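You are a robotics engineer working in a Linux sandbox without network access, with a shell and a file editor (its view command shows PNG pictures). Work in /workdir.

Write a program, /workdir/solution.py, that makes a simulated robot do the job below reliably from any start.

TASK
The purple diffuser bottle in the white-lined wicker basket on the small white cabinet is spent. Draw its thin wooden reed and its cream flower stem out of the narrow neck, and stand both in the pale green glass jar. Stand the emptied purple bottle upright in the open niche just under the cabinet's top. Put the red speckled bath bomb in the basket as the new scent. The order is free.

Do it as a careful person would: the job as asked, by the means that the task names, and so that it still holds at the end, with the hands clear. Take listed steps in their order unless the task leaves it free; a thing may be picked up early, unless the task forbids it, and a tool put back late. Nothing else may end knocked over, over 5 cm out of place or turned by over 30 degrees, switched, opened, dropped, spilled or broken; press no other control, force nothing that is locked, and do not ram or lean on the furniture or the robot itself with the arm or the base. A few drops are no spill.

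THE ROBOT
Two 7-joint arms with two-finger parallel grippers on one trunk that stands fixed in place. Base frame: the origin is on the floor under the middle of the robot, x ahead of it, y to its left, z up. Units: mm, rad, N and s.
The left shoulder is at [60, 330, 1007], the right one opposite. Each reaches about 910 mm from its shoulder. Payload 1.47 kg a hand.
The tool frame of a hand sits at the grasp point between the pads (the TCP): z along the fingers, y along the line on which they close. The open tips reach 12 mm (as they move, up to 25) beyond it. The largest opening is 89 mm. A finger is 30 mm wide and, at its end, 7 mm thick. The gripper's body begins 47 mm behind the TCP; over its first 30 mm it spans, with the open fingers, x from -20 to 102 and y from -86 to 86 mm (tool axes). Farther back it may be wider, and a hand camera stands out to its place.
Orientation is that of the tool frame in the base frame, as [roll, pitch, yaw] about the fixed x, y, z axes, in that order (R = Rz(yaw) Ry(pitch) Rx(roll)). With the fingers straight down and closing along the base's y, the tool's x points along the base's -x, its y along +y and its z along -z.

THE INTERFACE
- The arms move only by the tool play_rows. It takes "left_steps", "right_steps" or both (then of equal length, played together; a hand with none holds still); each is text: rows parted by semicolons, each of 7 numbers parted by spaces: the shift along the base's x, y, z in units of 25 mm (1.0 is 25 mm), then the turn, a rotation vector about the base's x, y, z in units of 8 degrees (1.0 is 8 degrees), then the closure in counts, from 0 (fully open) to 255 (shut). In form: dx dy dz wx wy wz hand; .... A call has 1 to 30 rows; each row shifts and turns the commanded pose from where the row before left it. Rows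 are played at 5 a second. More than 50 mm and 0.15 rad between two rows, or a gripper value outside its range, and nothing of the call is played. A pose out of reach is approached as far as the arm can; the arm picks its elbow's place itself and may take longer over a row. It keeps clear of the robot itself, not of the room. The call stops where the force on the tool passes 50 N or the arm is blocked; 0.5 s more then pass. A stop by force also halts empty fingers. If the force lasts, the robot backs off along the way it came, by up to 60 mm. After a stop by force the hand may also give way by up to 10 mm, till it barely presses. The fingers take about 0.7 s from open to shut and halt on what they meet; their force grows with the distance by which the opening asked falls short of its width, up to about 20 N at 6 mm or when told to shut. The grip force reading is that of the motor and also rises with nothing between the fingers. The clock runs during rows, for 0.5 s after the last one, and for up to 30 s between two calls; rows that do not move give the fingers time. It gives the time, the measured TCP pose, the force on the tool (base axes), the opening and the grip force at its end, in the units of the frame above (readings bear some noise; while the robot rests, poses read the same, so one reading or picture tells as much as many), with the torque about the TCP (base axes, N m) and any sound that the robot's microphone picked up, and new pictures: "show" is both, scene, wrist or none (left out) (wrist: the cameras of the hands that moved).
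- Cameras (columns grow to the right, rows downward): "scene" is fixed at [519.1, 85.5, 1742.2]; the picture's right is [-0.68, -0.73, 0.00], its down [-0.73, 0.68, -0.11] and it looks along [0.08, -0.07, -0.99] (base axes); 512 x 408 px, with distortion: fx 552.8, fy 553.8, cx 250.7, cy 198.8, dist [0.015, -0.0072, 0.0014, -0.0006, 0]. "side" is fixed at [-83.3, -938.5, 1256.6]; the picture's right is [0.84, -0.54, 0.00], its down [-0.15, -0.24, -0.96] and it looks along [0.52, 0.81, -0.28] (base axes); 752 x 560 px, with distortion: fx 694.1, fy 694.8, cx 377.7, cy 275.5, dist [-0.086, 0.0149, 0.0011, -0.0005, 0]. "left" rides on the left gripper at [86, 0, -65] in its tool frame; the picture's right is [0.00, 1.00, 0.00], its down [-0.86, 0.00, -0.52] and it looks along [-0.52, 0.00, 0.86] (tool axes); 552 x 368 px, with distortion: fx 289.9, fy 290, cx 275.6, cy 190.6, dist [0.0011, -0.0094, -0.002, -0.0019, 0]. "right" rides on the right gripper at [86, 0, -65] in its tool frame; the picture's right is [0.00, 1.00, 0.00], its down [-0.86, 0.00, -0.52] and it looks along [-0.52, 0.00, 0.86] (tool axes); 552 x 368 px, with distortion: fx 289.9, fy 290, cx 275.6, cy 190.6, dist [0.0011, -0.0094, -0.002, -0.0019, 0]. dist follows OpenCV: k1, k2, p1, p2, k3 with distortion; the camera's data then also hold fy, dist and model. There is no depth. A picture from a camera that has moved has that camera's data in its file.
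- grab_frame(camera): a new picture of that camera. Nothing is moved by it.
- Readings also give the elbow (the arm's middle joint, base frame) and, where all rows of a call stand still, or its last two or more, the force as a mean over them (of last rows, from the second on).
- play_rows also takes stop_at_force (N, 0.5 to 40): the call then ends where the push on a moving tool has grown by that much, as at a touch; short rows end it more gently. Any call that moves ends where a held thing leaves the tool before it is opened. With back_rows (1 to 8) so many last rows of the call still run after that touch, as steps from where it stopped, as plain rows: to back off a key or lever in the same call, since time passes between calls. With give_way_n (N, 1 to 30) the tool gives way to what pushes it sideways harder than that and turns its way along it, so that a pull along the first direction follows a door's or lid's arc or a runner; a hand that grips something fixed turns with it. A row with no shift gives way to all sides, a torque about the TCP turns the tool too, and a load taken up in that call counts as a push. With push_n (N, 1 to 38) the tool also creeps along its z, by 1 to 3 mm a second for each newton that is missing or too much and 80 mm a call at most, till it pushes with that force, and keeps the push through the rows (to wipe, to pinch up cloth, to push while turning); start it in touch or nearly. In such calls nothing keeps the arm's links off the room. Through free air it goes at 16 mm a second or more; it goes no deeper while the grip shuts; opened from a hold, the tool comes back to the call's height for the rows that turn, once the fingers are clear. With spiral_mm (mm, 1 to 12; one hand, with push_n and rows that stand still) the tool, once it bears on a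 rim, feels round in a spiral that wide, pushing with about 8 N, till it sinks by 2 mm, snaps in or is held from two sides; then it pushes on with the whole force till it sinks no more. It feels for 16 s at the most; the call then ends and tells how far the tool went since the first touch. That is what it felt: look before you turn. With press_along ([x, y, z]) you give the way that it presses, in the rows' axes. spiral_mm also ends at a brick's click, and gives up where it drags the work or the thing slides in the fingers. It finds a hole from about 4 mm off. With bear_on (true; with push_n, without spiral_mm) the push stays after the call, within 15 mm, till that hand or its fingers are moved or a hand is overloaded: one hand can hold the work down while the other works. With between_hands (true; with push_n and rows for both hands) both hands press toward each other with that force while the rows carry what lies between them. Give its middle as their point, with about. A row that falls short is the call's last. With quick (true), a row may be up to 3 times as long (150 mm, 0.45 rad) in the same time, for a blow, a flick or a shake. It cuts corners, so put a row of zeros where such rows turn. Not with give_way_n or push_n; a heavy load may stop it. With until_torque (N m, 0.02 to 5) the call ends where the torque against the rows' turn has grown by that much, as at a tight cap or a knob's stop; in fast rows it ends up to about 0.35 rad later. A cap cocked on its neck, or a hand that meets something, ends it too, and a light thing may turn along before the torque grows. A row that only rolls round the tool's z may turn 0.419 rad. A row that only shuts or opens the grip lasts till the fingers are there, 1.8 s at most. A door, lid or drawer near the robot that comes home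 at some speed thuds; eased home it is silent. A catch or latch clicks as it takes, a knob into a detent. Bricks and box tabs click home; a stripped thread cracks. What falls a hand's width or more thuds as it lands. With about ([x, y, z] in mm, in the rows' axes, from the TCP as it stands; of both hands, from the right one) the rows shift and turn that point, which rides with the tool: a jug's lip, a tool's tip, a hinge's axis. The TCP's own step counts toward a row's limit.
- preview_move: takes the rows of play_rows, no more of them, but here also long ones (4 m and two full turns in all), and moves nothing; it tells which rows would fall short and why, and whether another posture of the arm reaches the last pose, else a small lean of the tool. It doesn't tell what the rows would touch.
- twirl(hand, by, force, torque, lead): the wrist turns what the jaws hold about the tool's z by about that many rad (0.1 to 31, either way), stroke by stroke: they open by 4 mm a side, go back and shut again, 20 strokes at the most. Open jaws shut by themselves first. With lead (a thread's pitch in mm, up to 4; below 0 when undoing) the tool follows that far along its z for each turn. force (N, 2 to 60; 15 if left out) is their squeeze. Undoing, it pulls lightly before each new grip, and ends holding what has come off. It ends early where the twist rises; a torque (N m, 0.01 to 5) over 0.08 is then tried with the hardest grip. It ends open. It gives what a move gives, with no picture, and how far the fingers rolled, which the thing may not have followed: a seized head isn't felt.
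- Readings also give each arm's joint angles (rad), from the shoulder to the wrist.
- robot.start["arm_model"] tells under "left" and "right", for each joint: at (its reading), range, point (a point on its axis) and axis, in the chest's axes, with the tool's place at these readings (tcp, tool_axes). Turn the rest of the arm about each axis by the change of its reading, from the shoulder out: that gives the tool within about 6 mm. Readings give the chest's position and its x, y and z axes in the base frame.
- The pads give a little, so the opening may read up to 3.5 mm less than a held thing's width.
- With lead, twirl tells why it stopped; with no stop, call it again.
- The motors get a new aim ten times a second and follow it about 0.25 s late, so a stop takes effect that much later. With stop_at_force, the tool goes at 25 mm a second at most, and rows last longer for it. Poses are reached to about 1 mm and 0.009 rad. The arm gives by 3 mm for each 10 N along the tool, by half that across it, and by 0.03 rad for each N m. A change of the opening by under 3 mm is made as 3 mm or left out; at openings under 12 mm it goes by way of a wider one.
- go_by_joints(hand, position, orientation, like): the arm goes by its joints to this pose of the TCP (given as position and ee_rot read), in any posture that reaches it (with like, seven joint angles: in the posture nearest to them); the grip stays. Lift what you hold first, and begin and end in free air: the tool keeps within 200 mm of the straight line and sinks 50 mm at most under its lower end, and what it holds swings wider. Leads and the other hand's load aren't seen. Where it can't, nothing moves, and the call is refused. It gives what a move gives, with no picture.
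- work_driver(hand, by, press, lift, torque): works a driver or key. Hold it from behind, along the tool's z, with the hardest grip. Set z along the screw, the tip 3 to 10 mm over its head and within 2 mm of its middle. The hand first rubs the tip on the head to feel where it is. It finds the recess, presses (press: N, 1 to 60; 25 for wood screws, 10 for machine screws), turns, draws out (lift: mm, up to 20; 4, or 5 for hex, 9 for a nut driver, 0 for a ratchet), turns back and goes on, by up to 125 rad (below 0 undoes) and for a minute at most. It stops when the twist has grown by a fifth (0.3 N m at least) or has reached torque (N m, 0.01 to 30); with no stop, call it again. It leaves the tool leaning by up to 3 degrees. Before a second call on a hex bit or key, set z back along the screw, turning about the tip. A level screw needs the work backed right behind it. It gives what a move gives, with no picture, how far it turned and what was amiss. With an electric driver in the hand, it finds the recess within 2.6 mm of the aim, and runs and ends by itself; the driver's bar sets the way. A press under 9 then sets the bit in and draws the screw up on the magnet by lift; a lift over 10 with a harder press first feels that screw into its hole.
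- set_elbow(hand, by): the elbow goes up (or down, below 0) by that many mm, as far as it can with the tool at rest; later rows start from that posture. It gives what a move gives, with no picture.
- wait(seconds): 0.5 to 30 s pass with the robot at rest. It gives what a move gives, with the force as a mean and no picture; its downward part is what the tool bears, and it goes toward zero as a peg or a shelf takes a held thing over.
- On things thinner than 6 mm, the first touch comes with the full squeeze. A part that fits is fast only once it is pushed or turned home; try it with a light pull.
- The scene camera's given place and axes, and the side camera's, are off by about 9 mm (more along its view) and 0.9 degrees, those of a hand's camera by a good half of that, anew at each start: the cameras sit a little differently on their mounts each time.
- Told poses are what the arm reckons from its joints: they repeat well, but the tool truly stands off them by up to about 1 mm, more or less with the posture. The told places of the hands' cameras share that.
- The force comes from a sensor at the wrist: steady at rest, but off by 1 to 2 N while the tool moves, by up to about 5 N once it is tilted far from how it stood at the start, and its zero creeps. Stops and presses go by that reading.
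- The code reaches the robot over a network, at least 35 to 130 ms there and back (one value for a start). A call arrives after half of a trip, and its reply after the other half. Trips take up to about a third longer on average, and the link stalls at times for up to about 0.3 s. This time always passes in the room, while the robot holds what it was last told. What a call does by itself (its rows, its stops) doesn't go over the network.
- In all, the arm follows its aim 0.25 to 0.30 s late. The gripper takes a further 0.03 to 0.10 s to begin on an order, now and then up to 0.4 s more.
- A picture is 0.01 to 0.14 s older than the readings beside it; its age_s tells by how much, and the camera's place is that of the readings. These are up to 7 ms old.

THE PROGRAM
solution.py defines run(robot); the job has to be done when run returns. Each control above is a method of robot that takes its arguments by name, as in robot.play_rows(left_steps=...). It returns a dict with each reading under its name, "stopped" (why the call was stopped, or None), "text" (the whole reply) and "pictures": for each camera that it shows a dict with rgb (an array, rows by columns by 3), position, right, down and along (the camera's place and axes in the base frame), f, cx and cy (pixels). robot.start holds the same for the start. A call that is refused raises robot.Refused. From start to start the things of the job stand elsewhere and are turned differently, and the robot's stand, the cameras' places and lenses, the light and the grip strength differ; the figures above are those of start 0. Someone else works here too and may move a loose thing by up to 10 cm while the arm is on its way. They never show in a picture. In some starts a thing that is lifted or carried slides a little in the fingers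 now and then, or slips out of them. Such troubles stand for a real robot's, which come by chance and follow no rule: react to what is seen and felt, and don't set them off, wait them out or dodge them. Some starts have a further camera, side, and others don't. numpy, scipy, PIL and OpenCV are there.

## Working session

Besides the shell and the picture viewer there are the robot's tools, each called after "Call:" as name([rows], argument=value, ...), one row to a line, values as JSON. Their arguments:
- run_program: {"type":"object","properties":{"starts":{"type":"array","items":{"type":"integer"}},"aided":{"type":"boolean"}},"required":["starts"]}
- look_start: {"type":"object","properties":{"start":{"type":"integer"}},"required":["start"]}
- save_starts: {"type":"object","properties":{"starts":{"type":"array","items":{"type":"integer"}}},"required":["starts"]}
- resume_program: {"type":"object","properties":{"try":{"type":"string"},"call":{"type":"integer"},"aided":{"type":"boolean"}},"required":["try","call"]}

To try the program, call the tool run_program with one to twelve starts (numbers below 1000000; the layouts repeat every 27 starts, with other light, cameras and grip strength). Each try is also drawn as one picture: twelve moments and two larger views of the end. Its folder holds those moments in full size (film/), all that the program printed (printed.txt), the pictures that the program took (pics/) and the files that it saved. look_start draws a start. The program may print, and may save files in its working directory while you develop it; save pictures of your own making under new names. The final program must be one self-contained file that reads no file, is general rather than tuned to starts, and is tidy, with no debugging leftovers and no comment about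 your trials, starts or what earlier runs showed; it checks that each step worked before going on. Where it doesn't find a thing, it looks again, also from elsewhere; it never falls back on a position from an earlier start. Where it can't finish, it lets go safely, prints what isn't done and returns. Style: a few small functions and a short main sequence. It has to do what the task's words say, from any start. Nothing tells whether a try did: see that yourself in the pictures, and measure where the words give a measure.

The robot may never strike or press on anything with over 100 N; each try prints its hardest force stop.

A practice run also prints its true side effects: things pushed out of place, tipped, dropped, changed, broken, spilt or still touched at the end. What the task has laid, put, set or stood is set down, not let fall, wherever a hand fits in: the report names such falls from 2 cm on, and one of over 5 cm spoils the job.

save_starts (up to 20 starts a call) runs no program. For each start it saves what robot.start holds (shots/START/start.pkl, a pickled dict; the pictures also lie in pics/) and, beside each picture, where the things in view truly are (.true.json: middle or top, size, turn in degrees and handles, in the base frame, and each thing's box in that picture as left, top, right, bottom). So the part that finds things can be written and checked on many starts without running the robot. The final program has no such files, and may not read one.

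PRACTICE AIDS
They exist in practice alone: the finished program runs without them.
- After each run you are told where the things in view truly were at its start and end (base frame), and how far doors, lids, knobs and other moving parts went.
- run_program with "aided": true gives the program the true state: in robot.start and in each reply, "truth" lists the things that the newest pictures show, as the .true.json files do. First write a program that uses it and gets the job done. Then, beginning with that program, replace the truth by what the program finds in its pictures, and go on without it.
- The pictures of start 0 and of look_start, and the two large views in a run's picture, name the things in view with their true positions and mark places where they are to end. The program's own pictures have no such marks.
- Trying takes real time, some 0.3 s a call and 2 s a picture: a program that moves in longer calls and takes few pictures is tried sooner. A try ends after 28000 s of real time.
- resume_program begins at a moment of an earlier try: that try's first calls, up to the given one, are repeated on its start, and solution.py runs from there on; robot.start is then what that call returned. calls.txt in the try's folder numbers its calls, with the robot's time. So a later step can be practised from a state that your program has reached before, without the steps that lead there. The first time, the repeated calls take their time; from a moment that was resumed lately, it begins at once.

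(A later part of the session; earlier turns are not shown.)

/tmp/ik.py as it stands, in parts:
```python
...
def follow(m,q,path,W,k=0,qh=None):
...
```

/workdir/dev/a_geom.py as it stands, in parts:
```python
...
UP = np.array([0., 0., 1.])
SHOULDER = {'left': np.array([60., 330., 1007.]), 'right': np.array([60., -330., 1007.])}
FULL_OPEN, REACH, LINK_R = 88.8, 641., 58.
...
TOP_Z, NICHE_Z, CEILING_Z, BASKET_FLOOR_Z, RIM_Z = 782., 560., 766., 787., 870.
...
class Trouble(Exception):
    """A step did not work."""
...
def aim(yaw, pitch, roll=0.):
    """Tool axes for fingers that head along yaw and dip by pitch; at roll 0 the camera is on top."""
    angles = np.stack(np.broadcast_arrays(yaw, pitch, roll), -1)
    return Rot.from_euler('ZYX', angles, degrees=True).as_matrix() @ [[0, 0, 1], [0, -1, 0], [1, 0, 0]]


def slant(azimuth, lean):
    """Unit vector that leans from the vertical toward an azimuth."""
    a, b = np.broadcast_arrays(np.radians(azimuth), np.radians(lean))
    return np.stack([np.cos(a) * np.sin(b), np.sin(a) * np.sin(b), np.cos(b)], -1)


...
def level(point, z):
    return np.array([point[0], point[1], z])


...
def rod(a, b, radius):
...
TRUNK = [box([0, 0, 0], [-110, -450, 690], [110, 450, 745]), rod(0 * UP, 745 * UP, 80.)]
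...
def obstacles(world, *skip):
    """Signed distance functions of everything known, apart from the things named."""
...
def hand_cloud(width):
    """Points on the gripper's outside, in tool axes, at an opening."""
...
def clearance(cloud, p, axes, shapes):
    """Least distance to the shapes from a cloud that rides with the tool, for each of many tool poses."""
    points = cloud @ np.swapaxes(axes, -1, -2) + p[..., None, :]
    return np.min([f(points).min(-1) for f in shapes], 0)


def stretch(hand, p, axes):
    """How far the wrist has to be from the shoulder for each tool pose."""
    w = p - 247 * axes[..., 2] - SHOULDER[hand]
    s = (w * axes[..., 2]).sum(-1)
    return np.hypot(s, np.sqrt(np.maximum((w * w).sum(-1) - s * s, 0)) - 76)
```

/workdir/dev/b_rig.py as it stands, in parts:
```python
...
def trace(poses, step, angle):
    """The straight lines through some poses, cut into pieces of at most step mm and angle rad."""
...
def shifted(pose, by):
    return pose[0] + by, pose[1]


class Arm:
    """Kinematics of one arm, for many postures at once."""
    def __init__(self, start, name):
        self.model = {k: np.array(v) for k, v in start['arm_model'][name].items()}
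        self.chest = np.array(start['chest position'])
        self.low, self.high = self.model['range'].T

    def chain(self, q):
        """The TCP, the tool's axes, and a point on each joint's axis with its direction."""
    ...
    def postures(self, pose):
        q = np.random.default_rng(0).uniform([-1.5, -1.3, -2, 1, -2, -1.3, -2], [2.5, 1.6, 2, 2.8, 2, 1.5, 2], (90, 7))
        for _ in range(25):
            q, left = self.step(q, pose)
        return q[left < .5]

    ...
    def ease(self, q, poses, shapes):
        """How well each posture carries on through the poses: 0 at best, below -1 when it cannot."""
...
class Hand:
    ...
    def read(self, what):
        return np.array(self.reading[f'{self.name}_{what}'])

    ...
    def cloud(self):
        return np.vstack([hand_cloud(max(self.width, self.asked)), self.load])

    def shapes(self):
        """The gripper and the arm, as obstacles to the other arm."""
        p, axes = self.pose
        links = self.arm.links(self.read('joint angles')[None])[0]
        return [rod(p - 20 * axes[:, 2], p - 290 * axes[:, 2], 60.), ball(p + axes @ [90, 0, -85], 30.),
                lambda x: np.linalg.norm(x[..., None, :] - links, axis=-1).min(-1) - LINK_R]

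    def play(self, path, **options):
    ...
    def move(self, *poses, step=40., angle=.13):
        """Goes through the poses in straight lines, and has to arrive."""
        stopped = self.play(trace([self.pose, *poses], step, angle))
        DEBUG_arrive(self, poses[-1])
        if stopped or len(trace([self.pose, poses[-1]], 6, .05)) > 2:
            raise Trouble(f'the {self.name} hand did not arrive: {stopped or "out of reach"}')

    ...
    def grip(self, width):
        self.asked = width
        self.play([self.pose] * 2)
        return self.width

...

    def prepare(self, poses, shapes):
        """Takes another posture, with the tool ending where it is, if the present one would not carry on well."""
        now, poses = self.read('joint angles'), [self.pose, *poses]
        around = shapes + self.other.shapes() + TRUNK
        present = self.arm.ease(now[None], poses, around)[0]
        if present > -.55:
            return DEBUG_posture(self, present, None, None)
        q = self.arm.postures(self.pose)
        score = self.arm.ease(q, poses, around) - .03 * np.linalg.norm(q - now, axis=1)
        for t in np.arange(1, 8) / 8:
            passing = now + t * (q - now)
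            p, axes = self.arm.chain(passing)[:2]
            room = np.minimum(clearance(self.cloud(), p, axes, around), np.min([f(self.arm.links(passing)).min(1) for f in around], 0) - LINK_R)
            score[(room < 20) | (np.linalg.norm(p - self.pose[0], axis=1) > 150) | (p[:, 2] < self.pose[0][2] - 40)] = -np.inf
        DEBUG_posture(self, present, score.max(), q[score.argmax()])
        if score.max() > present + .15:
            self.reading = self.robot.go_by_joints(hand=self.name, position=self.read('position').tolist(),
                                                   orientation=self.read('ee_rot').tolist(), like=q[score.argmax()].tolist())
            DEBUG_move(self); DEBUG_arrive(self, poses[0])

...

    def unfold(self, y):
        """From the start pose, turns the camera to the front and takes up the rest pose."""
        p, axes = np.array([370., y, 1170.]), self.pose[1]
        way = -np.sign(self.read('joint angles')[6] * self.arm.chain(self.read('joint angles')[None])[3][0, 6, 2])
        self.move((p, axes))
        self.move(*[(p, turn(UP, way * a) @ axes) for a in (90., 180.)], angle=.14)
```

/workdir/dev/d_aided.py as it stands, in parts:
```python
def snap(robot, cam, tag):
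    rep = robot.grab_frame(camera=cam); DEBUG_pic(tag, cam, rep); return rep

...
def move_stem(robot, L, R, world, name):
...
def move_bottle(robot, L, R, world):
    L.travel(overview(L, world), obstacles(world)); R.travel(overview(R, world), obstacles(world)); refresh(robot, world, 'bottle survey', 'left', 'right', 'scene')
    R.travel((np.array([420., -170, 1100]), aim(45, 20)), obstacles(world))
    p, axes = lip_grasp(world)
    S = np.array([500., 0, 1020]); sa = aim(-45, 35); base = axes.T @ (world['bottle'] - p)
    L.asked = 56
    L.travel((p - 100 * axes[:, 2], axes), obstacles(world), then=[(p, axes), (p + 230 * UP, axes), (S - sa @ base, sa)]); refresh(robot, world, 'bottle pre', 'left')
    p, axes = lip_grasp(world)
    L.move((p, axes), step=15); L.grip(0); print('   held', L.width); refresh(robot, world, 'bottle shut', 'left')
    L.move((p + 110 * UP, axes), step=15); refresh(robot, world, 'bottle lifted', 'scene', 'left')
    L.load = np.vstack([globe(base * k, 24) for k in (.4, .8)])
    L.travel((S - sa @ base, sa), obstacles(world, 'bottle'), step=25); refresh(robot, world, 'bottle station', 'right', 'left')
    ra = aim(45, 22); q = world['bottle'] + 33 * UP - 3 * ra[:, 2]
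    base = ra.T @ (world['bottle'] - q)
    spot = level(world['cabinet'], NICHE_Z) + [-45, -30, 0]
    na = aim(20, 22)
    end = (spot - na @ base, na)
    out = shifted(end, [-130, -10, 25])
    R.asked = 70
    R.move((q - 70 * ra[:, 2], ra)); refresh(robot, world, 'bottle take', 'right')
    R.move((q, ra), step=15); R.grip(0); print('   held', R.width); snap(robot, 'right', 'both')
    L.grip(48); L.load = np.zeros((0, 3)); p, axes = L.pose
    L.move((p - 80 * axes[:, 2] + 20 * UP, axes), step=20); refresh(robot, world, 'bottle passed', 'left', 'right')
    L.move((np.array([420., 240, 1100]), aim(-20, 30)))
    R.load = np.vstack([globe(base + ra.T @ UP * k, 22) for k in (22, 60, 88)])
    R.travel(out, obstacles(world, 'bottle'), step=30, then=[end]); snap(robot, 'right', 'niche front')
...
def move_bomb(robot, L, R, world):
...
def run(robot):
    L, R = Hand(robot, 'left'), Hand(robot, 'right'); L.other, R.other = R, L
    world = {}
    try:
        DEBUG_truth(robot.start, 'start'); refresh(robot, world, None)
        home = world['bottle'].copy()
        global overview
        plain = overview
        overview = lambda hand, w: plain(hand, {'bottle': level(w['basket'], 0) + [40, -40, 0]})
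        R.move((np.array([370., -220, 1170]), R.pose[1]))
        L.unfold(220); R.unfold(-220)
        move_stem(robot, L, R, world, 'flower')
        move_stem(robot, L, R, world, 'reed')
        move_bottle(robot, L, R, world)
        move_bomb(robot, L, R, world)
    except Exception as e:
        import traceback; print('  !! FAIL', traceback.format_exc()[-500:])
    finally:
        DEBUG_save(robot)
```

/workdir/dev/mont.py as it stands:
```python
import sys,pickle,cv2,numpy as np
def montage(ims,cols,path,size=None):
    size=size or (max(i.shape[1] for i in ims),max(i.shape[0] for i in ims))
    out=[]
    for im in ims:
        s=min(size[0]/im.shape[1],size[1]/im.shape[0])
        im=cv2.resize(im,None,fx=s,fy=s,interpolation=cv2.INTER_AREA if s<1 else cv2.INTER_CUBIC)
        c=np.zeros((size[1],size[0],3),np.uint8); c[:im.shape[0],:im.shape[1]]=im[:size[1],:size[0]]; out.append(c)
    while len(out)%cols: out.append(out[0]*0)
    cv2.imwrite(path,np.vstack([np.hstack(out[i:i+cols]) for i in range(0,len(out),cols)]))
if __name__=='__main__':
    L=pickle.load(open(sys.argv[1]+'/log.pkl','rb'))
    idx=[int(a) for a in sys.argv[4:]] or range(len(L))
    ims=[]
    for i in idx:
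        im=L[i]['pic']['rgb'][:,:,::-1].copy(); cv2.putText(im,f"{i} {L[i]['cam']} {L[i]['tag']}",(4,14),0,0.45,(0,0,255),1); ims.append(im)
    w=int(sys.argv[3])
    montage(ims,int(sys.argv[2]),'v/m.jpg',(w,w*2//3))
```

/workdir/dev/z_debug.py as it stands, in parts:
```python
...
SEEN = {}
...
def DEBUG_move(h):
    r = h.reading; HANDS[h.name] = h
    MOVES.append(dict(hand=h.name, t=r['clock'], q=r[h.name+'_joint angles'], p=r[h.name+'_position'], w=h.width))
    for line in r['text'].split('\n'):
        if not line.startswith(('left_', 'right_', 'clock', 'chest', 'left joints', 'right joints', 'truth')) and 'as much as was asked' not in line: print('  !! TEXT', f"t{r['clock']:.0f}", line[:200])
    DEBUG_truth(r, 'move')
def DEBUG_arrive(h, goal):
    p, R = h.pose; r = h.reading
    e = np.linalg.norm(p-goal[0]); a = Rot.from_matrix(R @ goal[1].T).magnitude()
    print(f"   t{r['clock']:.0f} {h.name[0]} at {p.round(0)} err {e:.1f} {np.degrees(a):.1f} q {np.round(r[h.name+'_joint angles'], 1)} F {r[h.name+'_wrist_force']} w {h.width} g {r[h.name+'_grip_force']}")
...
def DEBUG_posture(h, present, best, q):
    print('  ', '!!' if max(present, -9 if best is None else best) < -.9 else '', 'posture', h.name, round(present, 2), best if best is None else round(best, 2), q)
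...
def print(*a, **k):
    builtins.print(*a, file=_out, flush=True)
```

View /workdir/start0/pics/000_side.png

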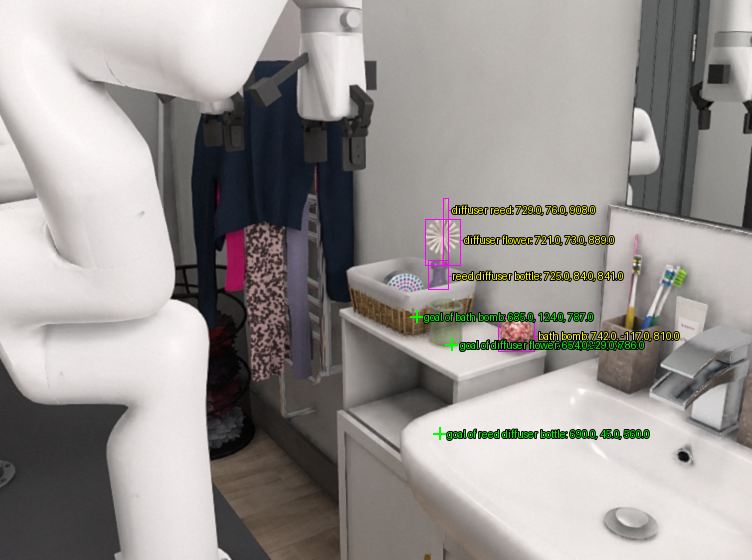

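```bash
cd /workdir; python3 -c "
import pickle
L=pickle.load(open('runs/006_start0/log.pkl','rb'))
print([(i,l['cam'][0],l['tag']) for i,l in enumerate(L)])"; python3 dev/mont.py runs/006_start0 3 552 0 1 3 4 5 7 9 10 11
```

```text
[(0, 'l', 'survey'), (1, 'r', 'survey'), (2, 'r', 'reed bg'), (3, 'l', 'reed pre'), (4, 'l', 'reed near'), (5, 'l', 'reed shut'), (6, 's', 'reed lifted'), (7, 'r', 'reed lifted'), (8, 'r', 'reed hover'), (9, 'l', 'reed hover'), (10, 'r', 'reed over'), (11, 'r', 'reed leaned'), (12, 'r', 'reed released'), (13, 'r', 'reed clear'), (14, 'l', 'reed clear'), (15, 'r', 'flower bg'), (16, 'l', 'flower pre'), (17, 'l', 'flower near'), (18, 'l', 'flower shut'), (19, 's', 'flower lifted'), (20, 'r', 'flower lifted'), (21, 'r', 'flower hover'), (22, 'l', 'flower hover'), (23, 'r', 'flower over'), (24, 'r', 'flower leaned'), (25, 'r', 'flower released'), (26, 'r', 'flower clear'), (27, 'l', 'flower clear'), (28, 'l', 'bottle pre'), (29, 'l', 'bottle shut'), (30, 's', 'bottle lifted'), (31, 'r', 'bottle station'), (32, 'l', 'bottle station'), (33, 'r', 'bottle take'), (34, 's', 'both'), (35, 'r', 'both'), (36, 'l', 'bottle passed'), (37, 'r', 'passed'), (38, 'r', 'niche front'), (39, 's', 'niche front'), (40, 'r', 'bottle down'), (41, 'r', 'bottle stands'), (42, 'r', 'bomb view'), (43, 'r', 'bomb pre'), (44, 'r', 'bomb shut'), (45, 'r', 'bomb lifted'), (46, 's', 'bomb over'), (47, 'r', 'bomb over'), (48, 's', 'bomb down'), (49, 'l', 'bomb down'), (50, 's', 'bomb in'), (51, 'r', 'bomb in')]
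```

View /workdir/v/m.jpg

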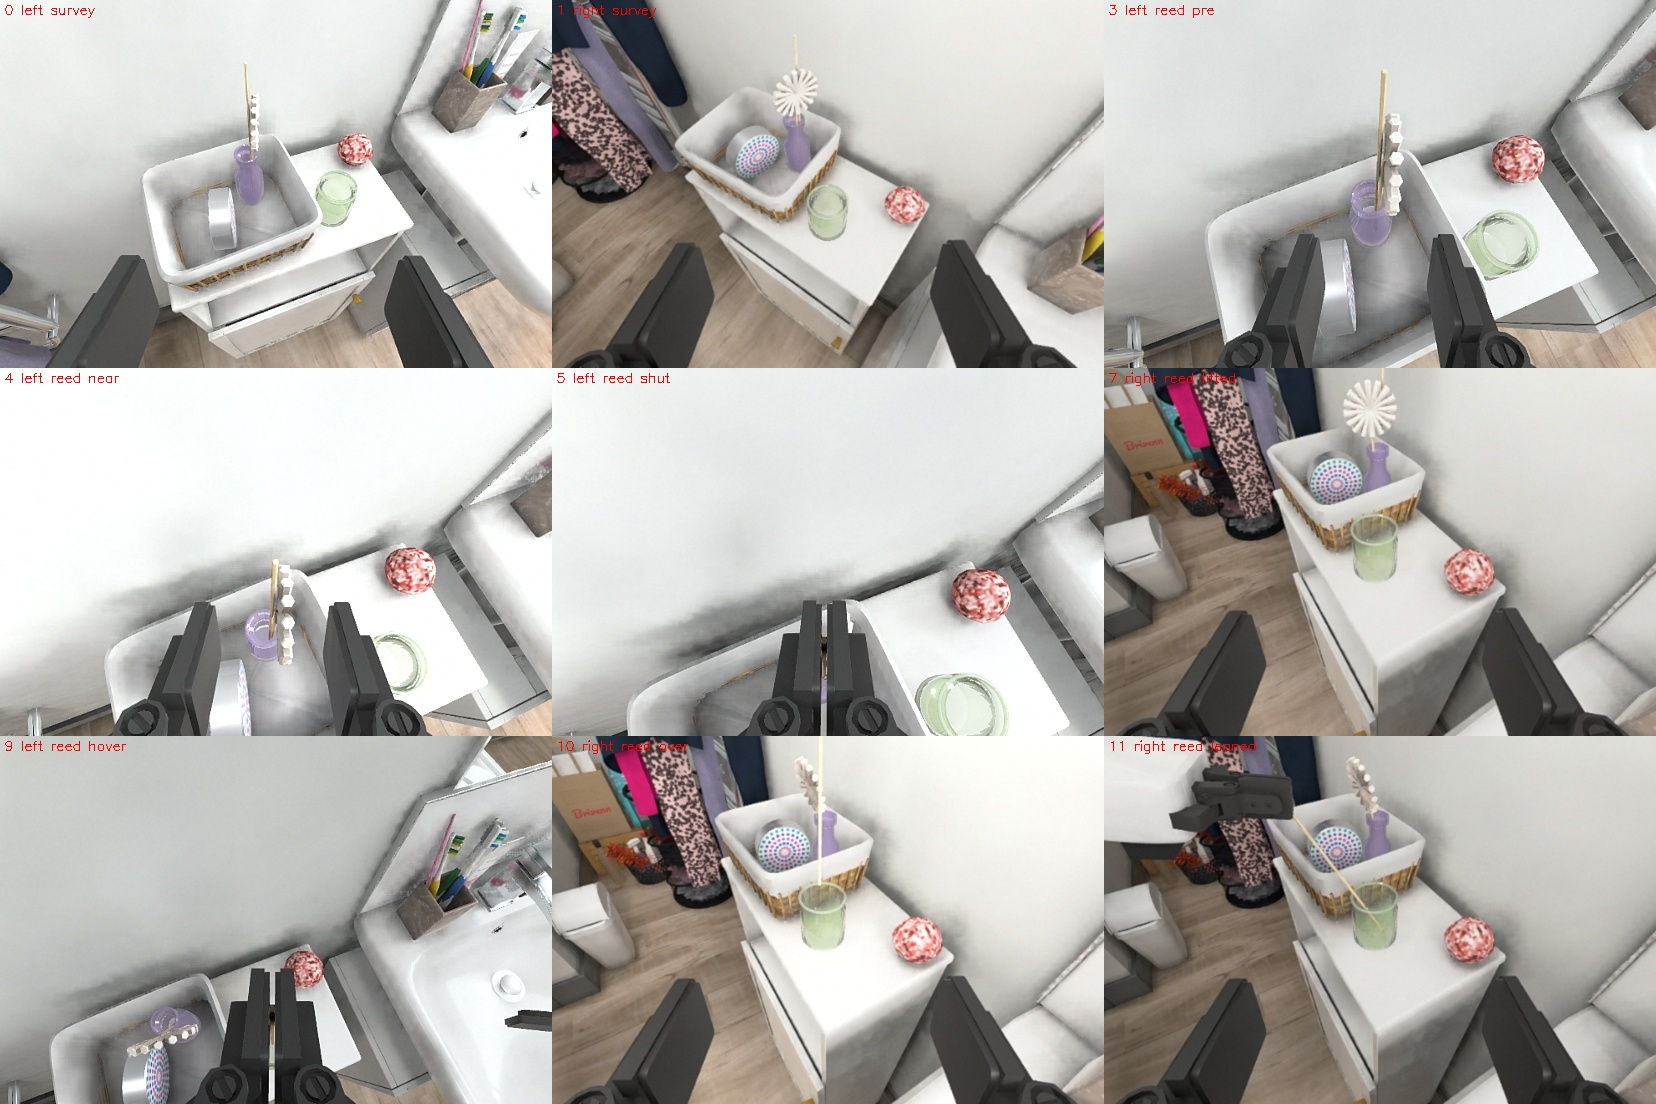

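```bash
cd /workdir; nproc; cat > dev/lay.py <<'E'
import pickle, json, glob, numpy as np
exec(open('dev/a_geom.py').read()); exec(open('dev/b_rig.py').read())
np.set_printoptions(precision=1, suppress=True, linewidth=200)
def truth(s):
    T={}
    for f in glob.glob(f'shots/{s}/pics/*.true.json'):
        d=json.load(open(f)); d=d if isinstance(d,list) else d.get('things',d)
        for t in d: T[t['name'].split()[-1]]=t
    return T
def world_of(s):
    T=truth(s); c=lambda n: np.array(T[n].get('centre',T[n].get('top')))
    w={'cabinet':np.r_[c('niche')[:2],0],'jar':level(c('jar'),TOP_Z),'bomb':c('bomb')+UP,'bottle':c('bottle')-54*UP}
    w['basket']=np.r_[w['bottle'][:2]+[-40,40],3]; w['tin']=(level(w['basket'],829)+[-10,15,0],slant(78,90))
    w['reed']=(w['bottle']+[4,-8,6],UP); w['flower']=(w['bottle']+[-4,-8,6],UP)
    return w
def start_of(s): return pickle.load(open(f'shots/{s}/start.pkl','rb'))
E
python3 - <<'E'
exec(open('dev/lay.py').read())
for s in range(27):
    w=world_of(s); c=w['cabinet'][:2]
    print(s,c,'bk',w['basket'][:2]-c,'jar',w['jar'][:2]-c,'bomb',w['bomb'][:2]-c)
st=start_of(0); print(np.array(st['arm_model']['right']['range']).T); print(np.array(st['arm_model']['left']['range']).T)
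E
```

```text
2
0 [690.  45.] bk [-5. 79.] jar [-36. -74.] bomb [  52. -162.]
1 [690.  95.] bk [ -5. 107.] jar [ -79. -138.] bomb [  50. -134.]
2 [790.  45.] bk [-5. 78.] jar [ -68. -132.] bomb [  16. -154.]
3 [790.  45.] bk [-5. 80.] jar [-70. -70.] bomb [  31. -146.]
4 [690.  -5.] bk [ -5. 107.] jar [-39. -49.] bomb [  54. -102.]
5 [740.  45.] bk [-5. 23.] jar [ -72. -170.] bomb [  37. -140.]
6 [740.  45.] bk [-5. 91.] jar [-38. -82.] bomb [  69. -162.]
7 [690.  45.] bk [-5. 21.] jar [ -36. -145.] bomb [  62. -136.]
8 [740.  -5.] bk [ -5. 120.] jar [  20. -157.] bomb [-74. -64.]
9 [740.  45.] bk [-5. 71.] jar [ -52. -100.] bomb [  51. -146.]
10 [690.  95.] bk [ -5. 108.] jar [-72. -85.] bomb [  13. -120.]
11 [690.  -5.] bk [-5. 21.] jar [ -28. -167.] bomb [  50. -164.]
12 [740.  45.] bk [-5. 77.] jar [-67. -92.] bomb [ 60. -96.]
13 [740.  45.] bk [ -5. 115.] jar [ -64. -110.] bomb [  42. -140.]
14 [740.  -5.] bk [-5. 82.] jar [ -71. -160.] bomb [ 31. -98.]
15 [590.  95.] bk [-5. 20.] jar [ -63. -147.] bomb [  50. -165.]
16 [790.  45.] bk [-5. 93.] jar [-40. -58.] bomb [  22. -157.]
17 [740.  45.] bk [-5. 84.] jar [ -68. -152.] bomb [  51. -159.]
18 [740.  45.] bk [ -5. 102.] jar [-52. -57.] bomb [ -16. -170.]
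19 [740.  45.] bk [-5. 81.] jar [-74. -85.] bomb [ 11. -77.]
20 [740.  45.] bk [-5. 79.] jar [-42. -93.] bomb [ 42. -82.]
21 [740.  -5.] bk [ -5. 119.] jar [-72. -74.] bomb [  31. -160.]
22 [690.  95.] bk [-5. 86.] jar [-76. -69.] bomb [  68. -109.]
23 [790.  45.] bk [ -5. 115.] jar [ -61. -143.] bomb [  50. -131.]
24 [740.  45.] bk [-5. 88.] jar [ -69. -126.] bomb [  34. -132.]
25 [740.  -5.] bk [ -5. 118.] jar [-44. -84.] bomb [  58. -164.]
26 [790.  45.] bk [ -5. 112.] jar [   4. -156.] bomb [ 22. -53.]
[[-3.1 -2.  -3.1 -0.1 -3.1 -1.7 -3.1]
 [ 3.1  2.1  3.1  3.2  3.1  3.1  3.1]]
[[-3.1 -2.  -3.1 -0.1 -3.1 -1.7 -3.1]
 [ 3.1  2.1  3.1  3.2  3.1  3.1  3.1]]
```

```bash
cd /workdir; cat > dev/s1.py <<'E'
exec(open('dev/lay.py').read())
import time,sys
st=start_of(0); A={h:Arm(st,h) for h in ('left','right')}
for s in (15,1,0,4,8,5,2):
    w=world_of(s); sh=obstacles(w,'bottle','reed','flower')
    print(s,w['cabinet'][:2])
    for hand,sg in (('right',1),('left',-1)):
        res=[]
        for yaw in (5,20,35,50):
          for pitch in (12,22):
            for dy in (-60,0,60):
                na=aim(sg*yaw,pitch); spot=level(w['cabinet'],NICHE_Z)+[-50,dy,0]
                end=(spot+33*UP-3*na[:,2],na); out=shifted(end,[-105,0,20]); top=(level(out[0],950),na)
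                room=min(clearance(hand_cloud(64),p[0],na,sh) for p in trace([end,out,top],25,1))
                q=A[hand].postures(end)
                if not len(q): continue
                e=A[hand].ease(q,[end,out,top],sh+TRUNK)
                res.append((round(e.max(),2),yaw,pitch,dy,round(room),q[e.argmax()]))
        res.sort(key=lambda r:-r[0]-min(r[4]-6,0))
        for r in res[:3]: print('  ',hand,r)
E
time python3 dev/s1.py
```

```text
15 [590.  95.]
   right (np.float64(-0.03), 5, 22, 0, 12, array([ 0.3,  1.5,  0.7,  1.7, -2.7,  1.4,  2.4]))
   right (np.float64(-0.03), 5, 22, 60, 12, array([ 0.9,  1.3,  0.2,  1.4, -2.2,  1.1,  2.6]))
   right (np.float64(-0.04), 20, 22, 0, 12, array([ 0.5,  1.2,  0.4,  1.7, -2.7,  1.1,  2.7]))
   left (np.float64(-0.17), 50, 22, -60, 6, array([-0.5,  1.8,  0.7,  1.9, -0.7, -0.8, -1. ]))
   left (np.float64(-0.41), 5, 22, -60, 12, array([ 0. ,  1.3,  0.6,  2. , -2.8,  1.5,  2.6]))
   left (np.float64(-0.41), 20, 22, -60, 12, array([ 1. ,  1.6, -0.3,  1.8,  0.5, -1.2,  0.4]))
1 [690.  95.]
   right (np.float64(-0.03), 5, 22, 60, 12, array([ 0.4,  1.7,  0.8,  1. , -2.7,  1.1,  2.2]))
   right (np.float64(-0.04), 5, 12, -60, 15, array([ 0.4,  1.4,  0.4,  1.5, -2.7,  1.3,  2.7]))
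   right (np.float64(-0.04), 5, 12, 0, 15, array([ 0.6,  1.5,  0.3,  1.3, -2.5,  1.2,  2.6]))
   left (np.float64(-0.04), 5, 22, -60, 12, array([ 0.7,  1.6,  0. ,  1.3,  0.7, -1.1, -0.1]))
   left (np.float64(-0.04), 5, 22, 0, 12, array([ 0.8,  1.6, -0.3,  1.6,  0.6, -1. ,  0.2]))
   left (np.float64(-0.04), 5, 22, 60, 12, array([ 0.8,  1.6, -0.4,  1.7,  0.5, -1.1,  0.4]))
0 [690.  45.]
   right (np.float64(-0.04), 5, 12, 0, 15, array([ 0.4,  1.4,  0.4,  1.5, -2.7,  1.3,  2.7]))
   right (np.float64(-0.04), 5, 12, 60, 15, array([ 0.6,  1.5,  0.3,  1.2, -2.5,  1.2,  2.6]))
   right (np.float64(-0.04), 5, 22, -60, 12, array([ 0.7,  1.6,  0. ,  1.3,  0.7, -1. , -0.2]))
   left (np.float64(-0.04), 5, 22, -60, 12, array([ 0.3,  1.3,  0.4,  1.6, -2.6,  1.1,  2.6]))
   left (np.float64(-0.04), 5, 22, 0, 12, array([ 0.7,  1.6,  0. ,  1.4,  0.7, -1.1, -0.1]))
   left (np.float64(-0.04), 5, 22, 60, 12, array([ 0.8,  1.6, -0.2,  1.6,  0.6, -1.1,  0.2]))
4 [690.  -5.]
   right (np.float64(-0.04), 5, 12, 60, 15, array([ 0.5,  1.4,  0.4,  1.4, -2.6,  1.3,  2.7]))
   right (np.float64(-0.04), 5, 22, -60, 12, array([ 0.8,  1.6, -0.2,  1.5,  0.7, -1. ,  0.1]))
   right (np.float64(-0.04), 5, 22, 0, 12, array([ 0.3,  1.3,  0.4,  1.6, -2.7,  1.1,  2.7]))
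   left (np.float64(-0.04), 5, 12, -60, 15, array([ 0.5,  1.5,  0.4,  1.4, -2.6,  1.2,  2.7]))
   left (np.float64(-0.04), 5, 22, -60, 12, array([ 0.5,  1.4,  0.3,  1.4, -2.5,  1. ,  2.6]))
   left (np.float64(-0.04), 5, 22, 0, 12, array([ 0.3,  1.3,  0.4,  1.6, -2.7,  1.1,  2.6]))
8 [740.  -5.]
   right (np.float64(-0.04), 5, 12, 60, 15, array([ 0.5,  1.5,  0.3,  1.2, -2.6,  1.1,  2.6]))
   right (np.float64(-0.04), 5, 22, -60, 12, array([ 0.7,  1.7, -0.1,  1.2,  0.6, -0.9, -0.1]))
   right (np.float64(-0.04), 5, 22, 0, 12, array([ 0.3,  1.4,  0.4,  1.4, -2.7,  1. ,  2.6]))
   left (np.float64(-0.04), 5, 12, -60, 15, array([ 0.5,  1.5,  0.3,  1.2, -2.6,  1.1,  2.6]))
   left (np.float64(-0.04), 5, 22, -60, 12, array([ 0.5,  1.5,  0.3,  1.2, -2.5,  0.9,  2.5]))
   left (np.float64(-0.04), 5, 22, 0, 12, array([ 0.3,  1.4,  0.4,  1.4, -2.7,  1. ,  2.6]))
5 [740.  45.]
   right (np.float64(-0.04), 5, 12, 0, 15, array([ 0.4,  1.5,  0.3,  1.2, -2.7,  1.1,  2.6]))
   right (np.float64(-0.04), 5, 12, 60, 15, array([ 0.7,  1.6,  0.2,  0.9, -2.4,  1. ,  2.6]))
   right (np.float64(-0.04), 5, 22, -60, 12, array([ 0.3,  1.4,  0.4,  1.4, -2.7,  1. ,  2.6]))
   left (np.float64(-0.04), 5, 22, -60, 12, array([ 0.3,  1.4,  0.4,  1.4, -2.6,  1. ,  2.6]))
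   left (np.float64(-0.04), 5, 22, 0, 12, array([ 0.6,  1.7,  0. ,  1.1,  0.7, -0.9, -0.2]))
   left (np.float64(-0.04), 5, 22, 60, 12, array([ 0.6,  1.6, -0.1,  1.4,  0.5, -1. , -0. ]))
2 [790.  45.]
   right (np.float64(-0.04), 5, 12, 0, 15, array([ 0.5,  1.6,  0.3,  0.9, -2.7,  0.9,  2.6]))
   right (np.float64(-0.04), 5, 22, -60, 12, array([ 0.2,  1.5,  0.4,  1.2, -2.7,  0.8,  2.5]))
   right (np.float64(-0.04), 5, 22, 0, 12, array([ 0.5,  1.6,  0.3,  0.9, -2.5,  0.7,  2.5]))
   left (np.float64(-0.04), 5, 12, -60, 15, array([ 0.4,  1.6,  0.3,  1.1, -2.7,  1. ,  2.6]))
   left (np.float64(-0.04), 5, 22, -60, 12, array([ 0.4,  1.5,  0.2,  1.1, -2.5,  0.7,  2.6]))
   left (np.float64(-0.04), 5, 22, 0, 12, array([ 0.3,  1.4,  0.3,  1.3, -2.7,  0.8,  2.6]))
real	0m50.223s
user	0m49.744s
sys	0m0.085s
```

```bash
cd /workdir; cat > dev/s2.py <<'E'
exec(open('dev/lay.py').read())
st=start_of(23); A=Arm(st,'right'); w=world_of(23); sh=obstacles(w,'bottle','reed','flower')
axes=aim(53,57,2); p=w['bomb']-6*axes[:,2]; out=axes@(slant(0,17)*[1,1,-1])
print(stretch('right',p,axes),stretch('right',p+90*out,axes))
for pose in ((p,axes),(p+90*out,axes)):
    q=A.postures(pose); print(len(q)); print(q[:12])
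# true reach against stretch
rng=np.random.default_rng(1)
for yaw,pitch,roll in ((53,57,2),(20,35,0),(0,35,0),(40,70,60),(30,45,-60),(20,22,0)):
    axes=aim(yaw,pitch,roll); r=[]
    for x in range(760,980,10):
        p=np.array([x,-86,815.]); r.append((int(stretch('right',p,axes)),len(A.postures((p,axes)))))
    print(yaw,pitch,roll,[a for a in r if 590<a[0]<670])
for k,v in st['arm_model']['right'].items(): print(k,np.array(v).round(2).tolist())
E
time python3 dev/s2.py
```

```text
640.530067861245 626.9215032984213
47
[[ 0.4  1.3 -0.7  0.6  1.2  1.  -1.1]
 [-0.1  1.5  1.1  0.7 -0.9  0.9 -0.5]
 [ 0.2  1.2  0.1  0.7  0.4  0.8 -0.9]
 [ 0.3  1.9 -2.8  0.7 -3.1  1.5 -0.7]
 [ 0.3  1.2 -0.1  0.7  0.6  0.8 -1. ]
 [ 0.3  1.3 -0.4  0.7  0.9  0.9 -1. ]
 [ 0.1  1.3  0.4  0.7  0.1  0.8 -0.8]
 [-0.1  1.4  1.   0.7 -0.7  0.8 -0.6]
 [ 0.5  1.4 -0.9  0.6  1.4  1.1 -1.1]
 [ 3.  -1.4 -2.1  0.7 -0.7  0.9 -0.6]
 [-2.6 -1.4  2.1  0.6  1.6  1.1 -1.1]
 [ 3.  -1.5 -2.   0.7 -0.9  0.9 -0.5]]
52
[[ 0.6  1.3 -1.2  0.8  1.7  1.3 -1.1]
 [-0.3  1.3  1.1  0.9 -0.8  0.9 -0.5]
 [ 0.2  1.  -0.   0.9  0.5  0.9 -1. ]
 [ 0.1  1.   0.2  0.9  0.3  0.8 -0.9]
 [ 0.4  1.1 -0.6  0.9  1.   1.  -1.1]
 [ 0.2  1.   0.   0.9  0.5  0.9 -0.9]
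 [-0.3  1.3  1.3  0.9 -1.   1.  -0.4]
 [ 0.6  1.2 -0.9  0.8  1.4  1.2 -1.1]
 [ 2.9 -1.2 -2.1  0.9 -0.7  0.9 -0.5]
 [-2.6 -1.2  2.1  0.8  1.5  1.2 -1.1]
 [ 2.9 -1.3 -1.9  0.9 -0.9  1.  -0.4]
 [ 0.4  1.1 -0.5  0.9  1.   1.  -1.1]]
53 57 2 [(594, 50), (603, 52), (613, 49), (623, 50), (633, 49), (643, 45), (652, 0), (662, 0)]
20 35 0 [(591, 49), (601, 50), (610, 51), (620, 57), (629, 51), (638, 50), (648, 31), (657, 0), (667, 0)]
0 35 0 [(595, 51), (605, 52), (614, 51), (623, 49), (633, 49), (642, 51), (651, 0), (661, 0)]
40 70 60 [(591, 53), (600, 53), (610, 53), (619, 51), (629, 50), (639, 47), (648, 32), (658, 0), (667, 0)]
30 45 -60 [(596, 41), (605, 40), (615, 45), (624, 45), (634, 42), (644, 39), (653, 0), (663, 0)]
20 22 0 [(593, 68), (602, 68), (612, 67), (621, 64), (630, 65), (639, 53), (648, 39), (658, 0), (667, 0)]
at [1.01, -0.36, -0.33, 1.77, -0.12, 1.71, -2.47]
range [[-3.05, 3.05], [-2.02, 2.06], [-3.05, 3.05], [-0.05, 3.16], [-3.05, 3.05], [-1.66, 3.11], [-3.05, 3.05]]
point [[60.0, -330.0, 0.0], [60.0, -330.0, 0.0], [5.5, -416.3, 274.7], [44.9, -386.2, 291.9], [306.4, -187.6, 416.5], [306.4, -187.6, 416.5], [365.7, -140.0, 319.5]]
axis [[0.0, 0.0, 1.0], [-0.85, 0.53, 0.0], [-0.19, -0.29, 0.94], [-0.63, 0.76, 0.11], [0.77, 0.62, 0.14], [-0.63, 0.78, 0.0], [0.0, 0.0, -1.0]]Traceback (most recent call last):
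  File "/workdir/dev/s2.py", line 14, in <module>
    for k,v in st['arm_model']['right'].items(): print(k,np.array(v).round(2).tolist())
                                                         ~~~~~~~~~~~~~~~~~^^^
numpy._core._exceptions._UFuncOutputCastingError: Cannot cast ufunc 'multiply' output from dtype('float64') to dtype('bool') with casting rule 'same_kind'

real	0m3.153s
user	0m2.973s
sys	0m0.144s
```

```bash
cd /workdir; python3 - <<'E'
s=open('dev/b_rig.py').read()
a=s.index('    def prepare(self'); b=s.index('    def unfold(self')
s=s[:a]+'''    def swing(self, posture, shapes):
        """Goes by the joints to another posture, if the way there is clear."""
        now = self.read('joint angles')
        hops = int(np.ceil(abs(posture - now).max() / .9))
        passing = np.linspace(now, posture, 8 * hops + 1)
        p, axes = self.arm.chain(passing)[:2]
        links = self.arm.links(passing)
        room = np.minimum(clearance(self.cloud(), p, axes, shapes), np.min([f(links).min(1) for f in shapes], 0) - LINK_R)
        if room.min() < min(35, room[0] - 3) or clearance(self.cloud(), p, axes, [self.arm.column]).min() < 35:
            return False
        try:
            for i in range(8, len(passing), 8):
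                self.reading = self.robot.go_by_joints(hand=self.name, position=p[i].tolist(), like=passing[i].tolist(),
                                                       orientation=Rot.from_matrix(axes[i]).as_euler('xyz').tolist())
                DEBUG_move(self); DEBUG_arrive(self, (p[i], axes[i]))
                if self.reading['stopped']:
                    raise Trouble(f'the {self.name} arm was stopped: {self.reading["stopped"]}')
        except self.robot.Refused as e:
            print('  !! refused', e)
            return False
        return True

    def prepare(self, poses, shapes):
        """Sees to a posture that carries on well through the poses, and tells whether it has one."""
        now, poses = self.read('joint angles'), [self.pose, *poses]
        around = shapes + self.other.shapes() + TRUNK
        present = self.arm.ease(now[None], poses, around)[0]
        DEBUG_posture(self, present, None, None)
        if present > -.55:
            return True
        q = self.arm.postures(self.pose)
        ease = self.arm.ease(q, poses, around)
        for i in np.argsort(.05 * np.linalg.norm(q - now, axis=1) - ease)[:25]:
            if ease[i] > max(present + .15, -1.2) and self.swing(q[i], around):
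                DEBUG_posture(self, present, ease[i], q[i])
                return True
        return present > -.9

    def travel(self, goal, shapes, then=(), step=40.):
        """Goes to a pose round the obstacles, in a posture that also suits the poses to follow."""
        around = shapes + self.other.shapes()[:2]
        route = self.route(self.pose, goal, around)
        if not self.prepare([*route, *then], shapes):
            print('  !! via rest')
            rest = np.array([400., .75 * SHOULDER[self.name][1], 1200.]), self.pose[1]
            self.play(trace([self.pose, *self.route(self.pose, rest, around)], step, .13))
            route = self.route(self.pose, goal, around)
            if not self.prepare([*route, *then], shapes):
                print('  !! no posture')
        self.move(*route, step=step)

'''+s[b:]
s=s.replace("        self.low, self.high = self.model['range'].T\n","        self.low, self.high = self.model['range'].T\n        self.column = rod(level(SHOULDER[name], 745), SHOULDER[name] + 200 * UP, 90.)\n")
s=s.replace("uniform([-1.5, -1.3, -2, 1, -2, -1.3, -2], [2.5, 1.6, 2, 2.8, 2, 1.5, 2], (90, 7))","uniform([-1.5, -1.3, -2, 1, -2.8, -1.3, -2.6], [2.5, 1.6, 2, 2.8, 2.8, 1.5, 2.6], (140, 7))")
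open('dev/b_rig.py','w').write(s)
s=open('dev/d_aided.py').read()
s=s.replace('''    ra = aim(45, 22); q = world['bottle'] + 33 * UP - 3 * ra[:, 2]
''','''    q = world['bottle'] + 33 * UP - 3 * ra[:, 2]
''')
s=s.replace('''    R.travel((np.array([420., -170, 1100]), aim(45, 20)), obstacles(world))
''','''    ra = aim(45, 22); na = aim(15, 22); q = np.array([500., 0, 1053]); e = level(world['cabinet'], NICHE_Z + 33) + [-45, -10, 0]; o = e + [-115, 0, 22]
    R.travel((np.array([420., -170, 1100]), aim(45, 20)), obstacles(world), then=[(q - 70 * ra[:, 2], ra), (q, ra), (level(o, 1050), na), (o, na), (e, na)])
''')
s=s.replace("[-45, -30, 0]\n    na = aim(20, 22)","[-45, -10, 0]").replace("out = shifted(end, [-130, -10, 25])","out = shifted(end, [-115, 0, 22])")
a=s.index("        move_stem(robot, L, R, world, 'flower')"); b=s.index("    except Exception")
s=s[:a]+'''        for job in (lambda: move_stem(robot, L, R, world, 'flower'), lambda: move_stem(robot, L, R, world, 'reed'), lambda: move_bottle(robot, L, R, world), lambda: move_bomb(robot, L, R, world)):
            for attempt in range(2):
                try:
                    job(); break
                except Trouble as t:
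                    print('  !! TROUBLE', t)
                    for h in (L, R):
                        snap(robot, h.name, 'trouble'); robot.wait(seconds=1); snap(robot, 'scene', 'trouble')
                        if h.asked == 0:
                            h.grip(50); h.load = np.zeros((0, 3)); h.play(trace([h.pose, shifted(h.pose, -50 * h.pose[1][:, 2])], 20, .1))
                    if any(SEEN[n].get('tilt', 0) > 45 for n in ('bottle', 'reed', 'flower')): raise
'''+s[b:]
open('dev/d_aided.py','w').write(s)
E
cat dev/a_geom.py dev/b_rig.py dev/z_debug.py dev/d_aided.py > solution.py; python3 -c "import ast;ast.parse(open('solution.py').read())"
```

```text
(no output)
```

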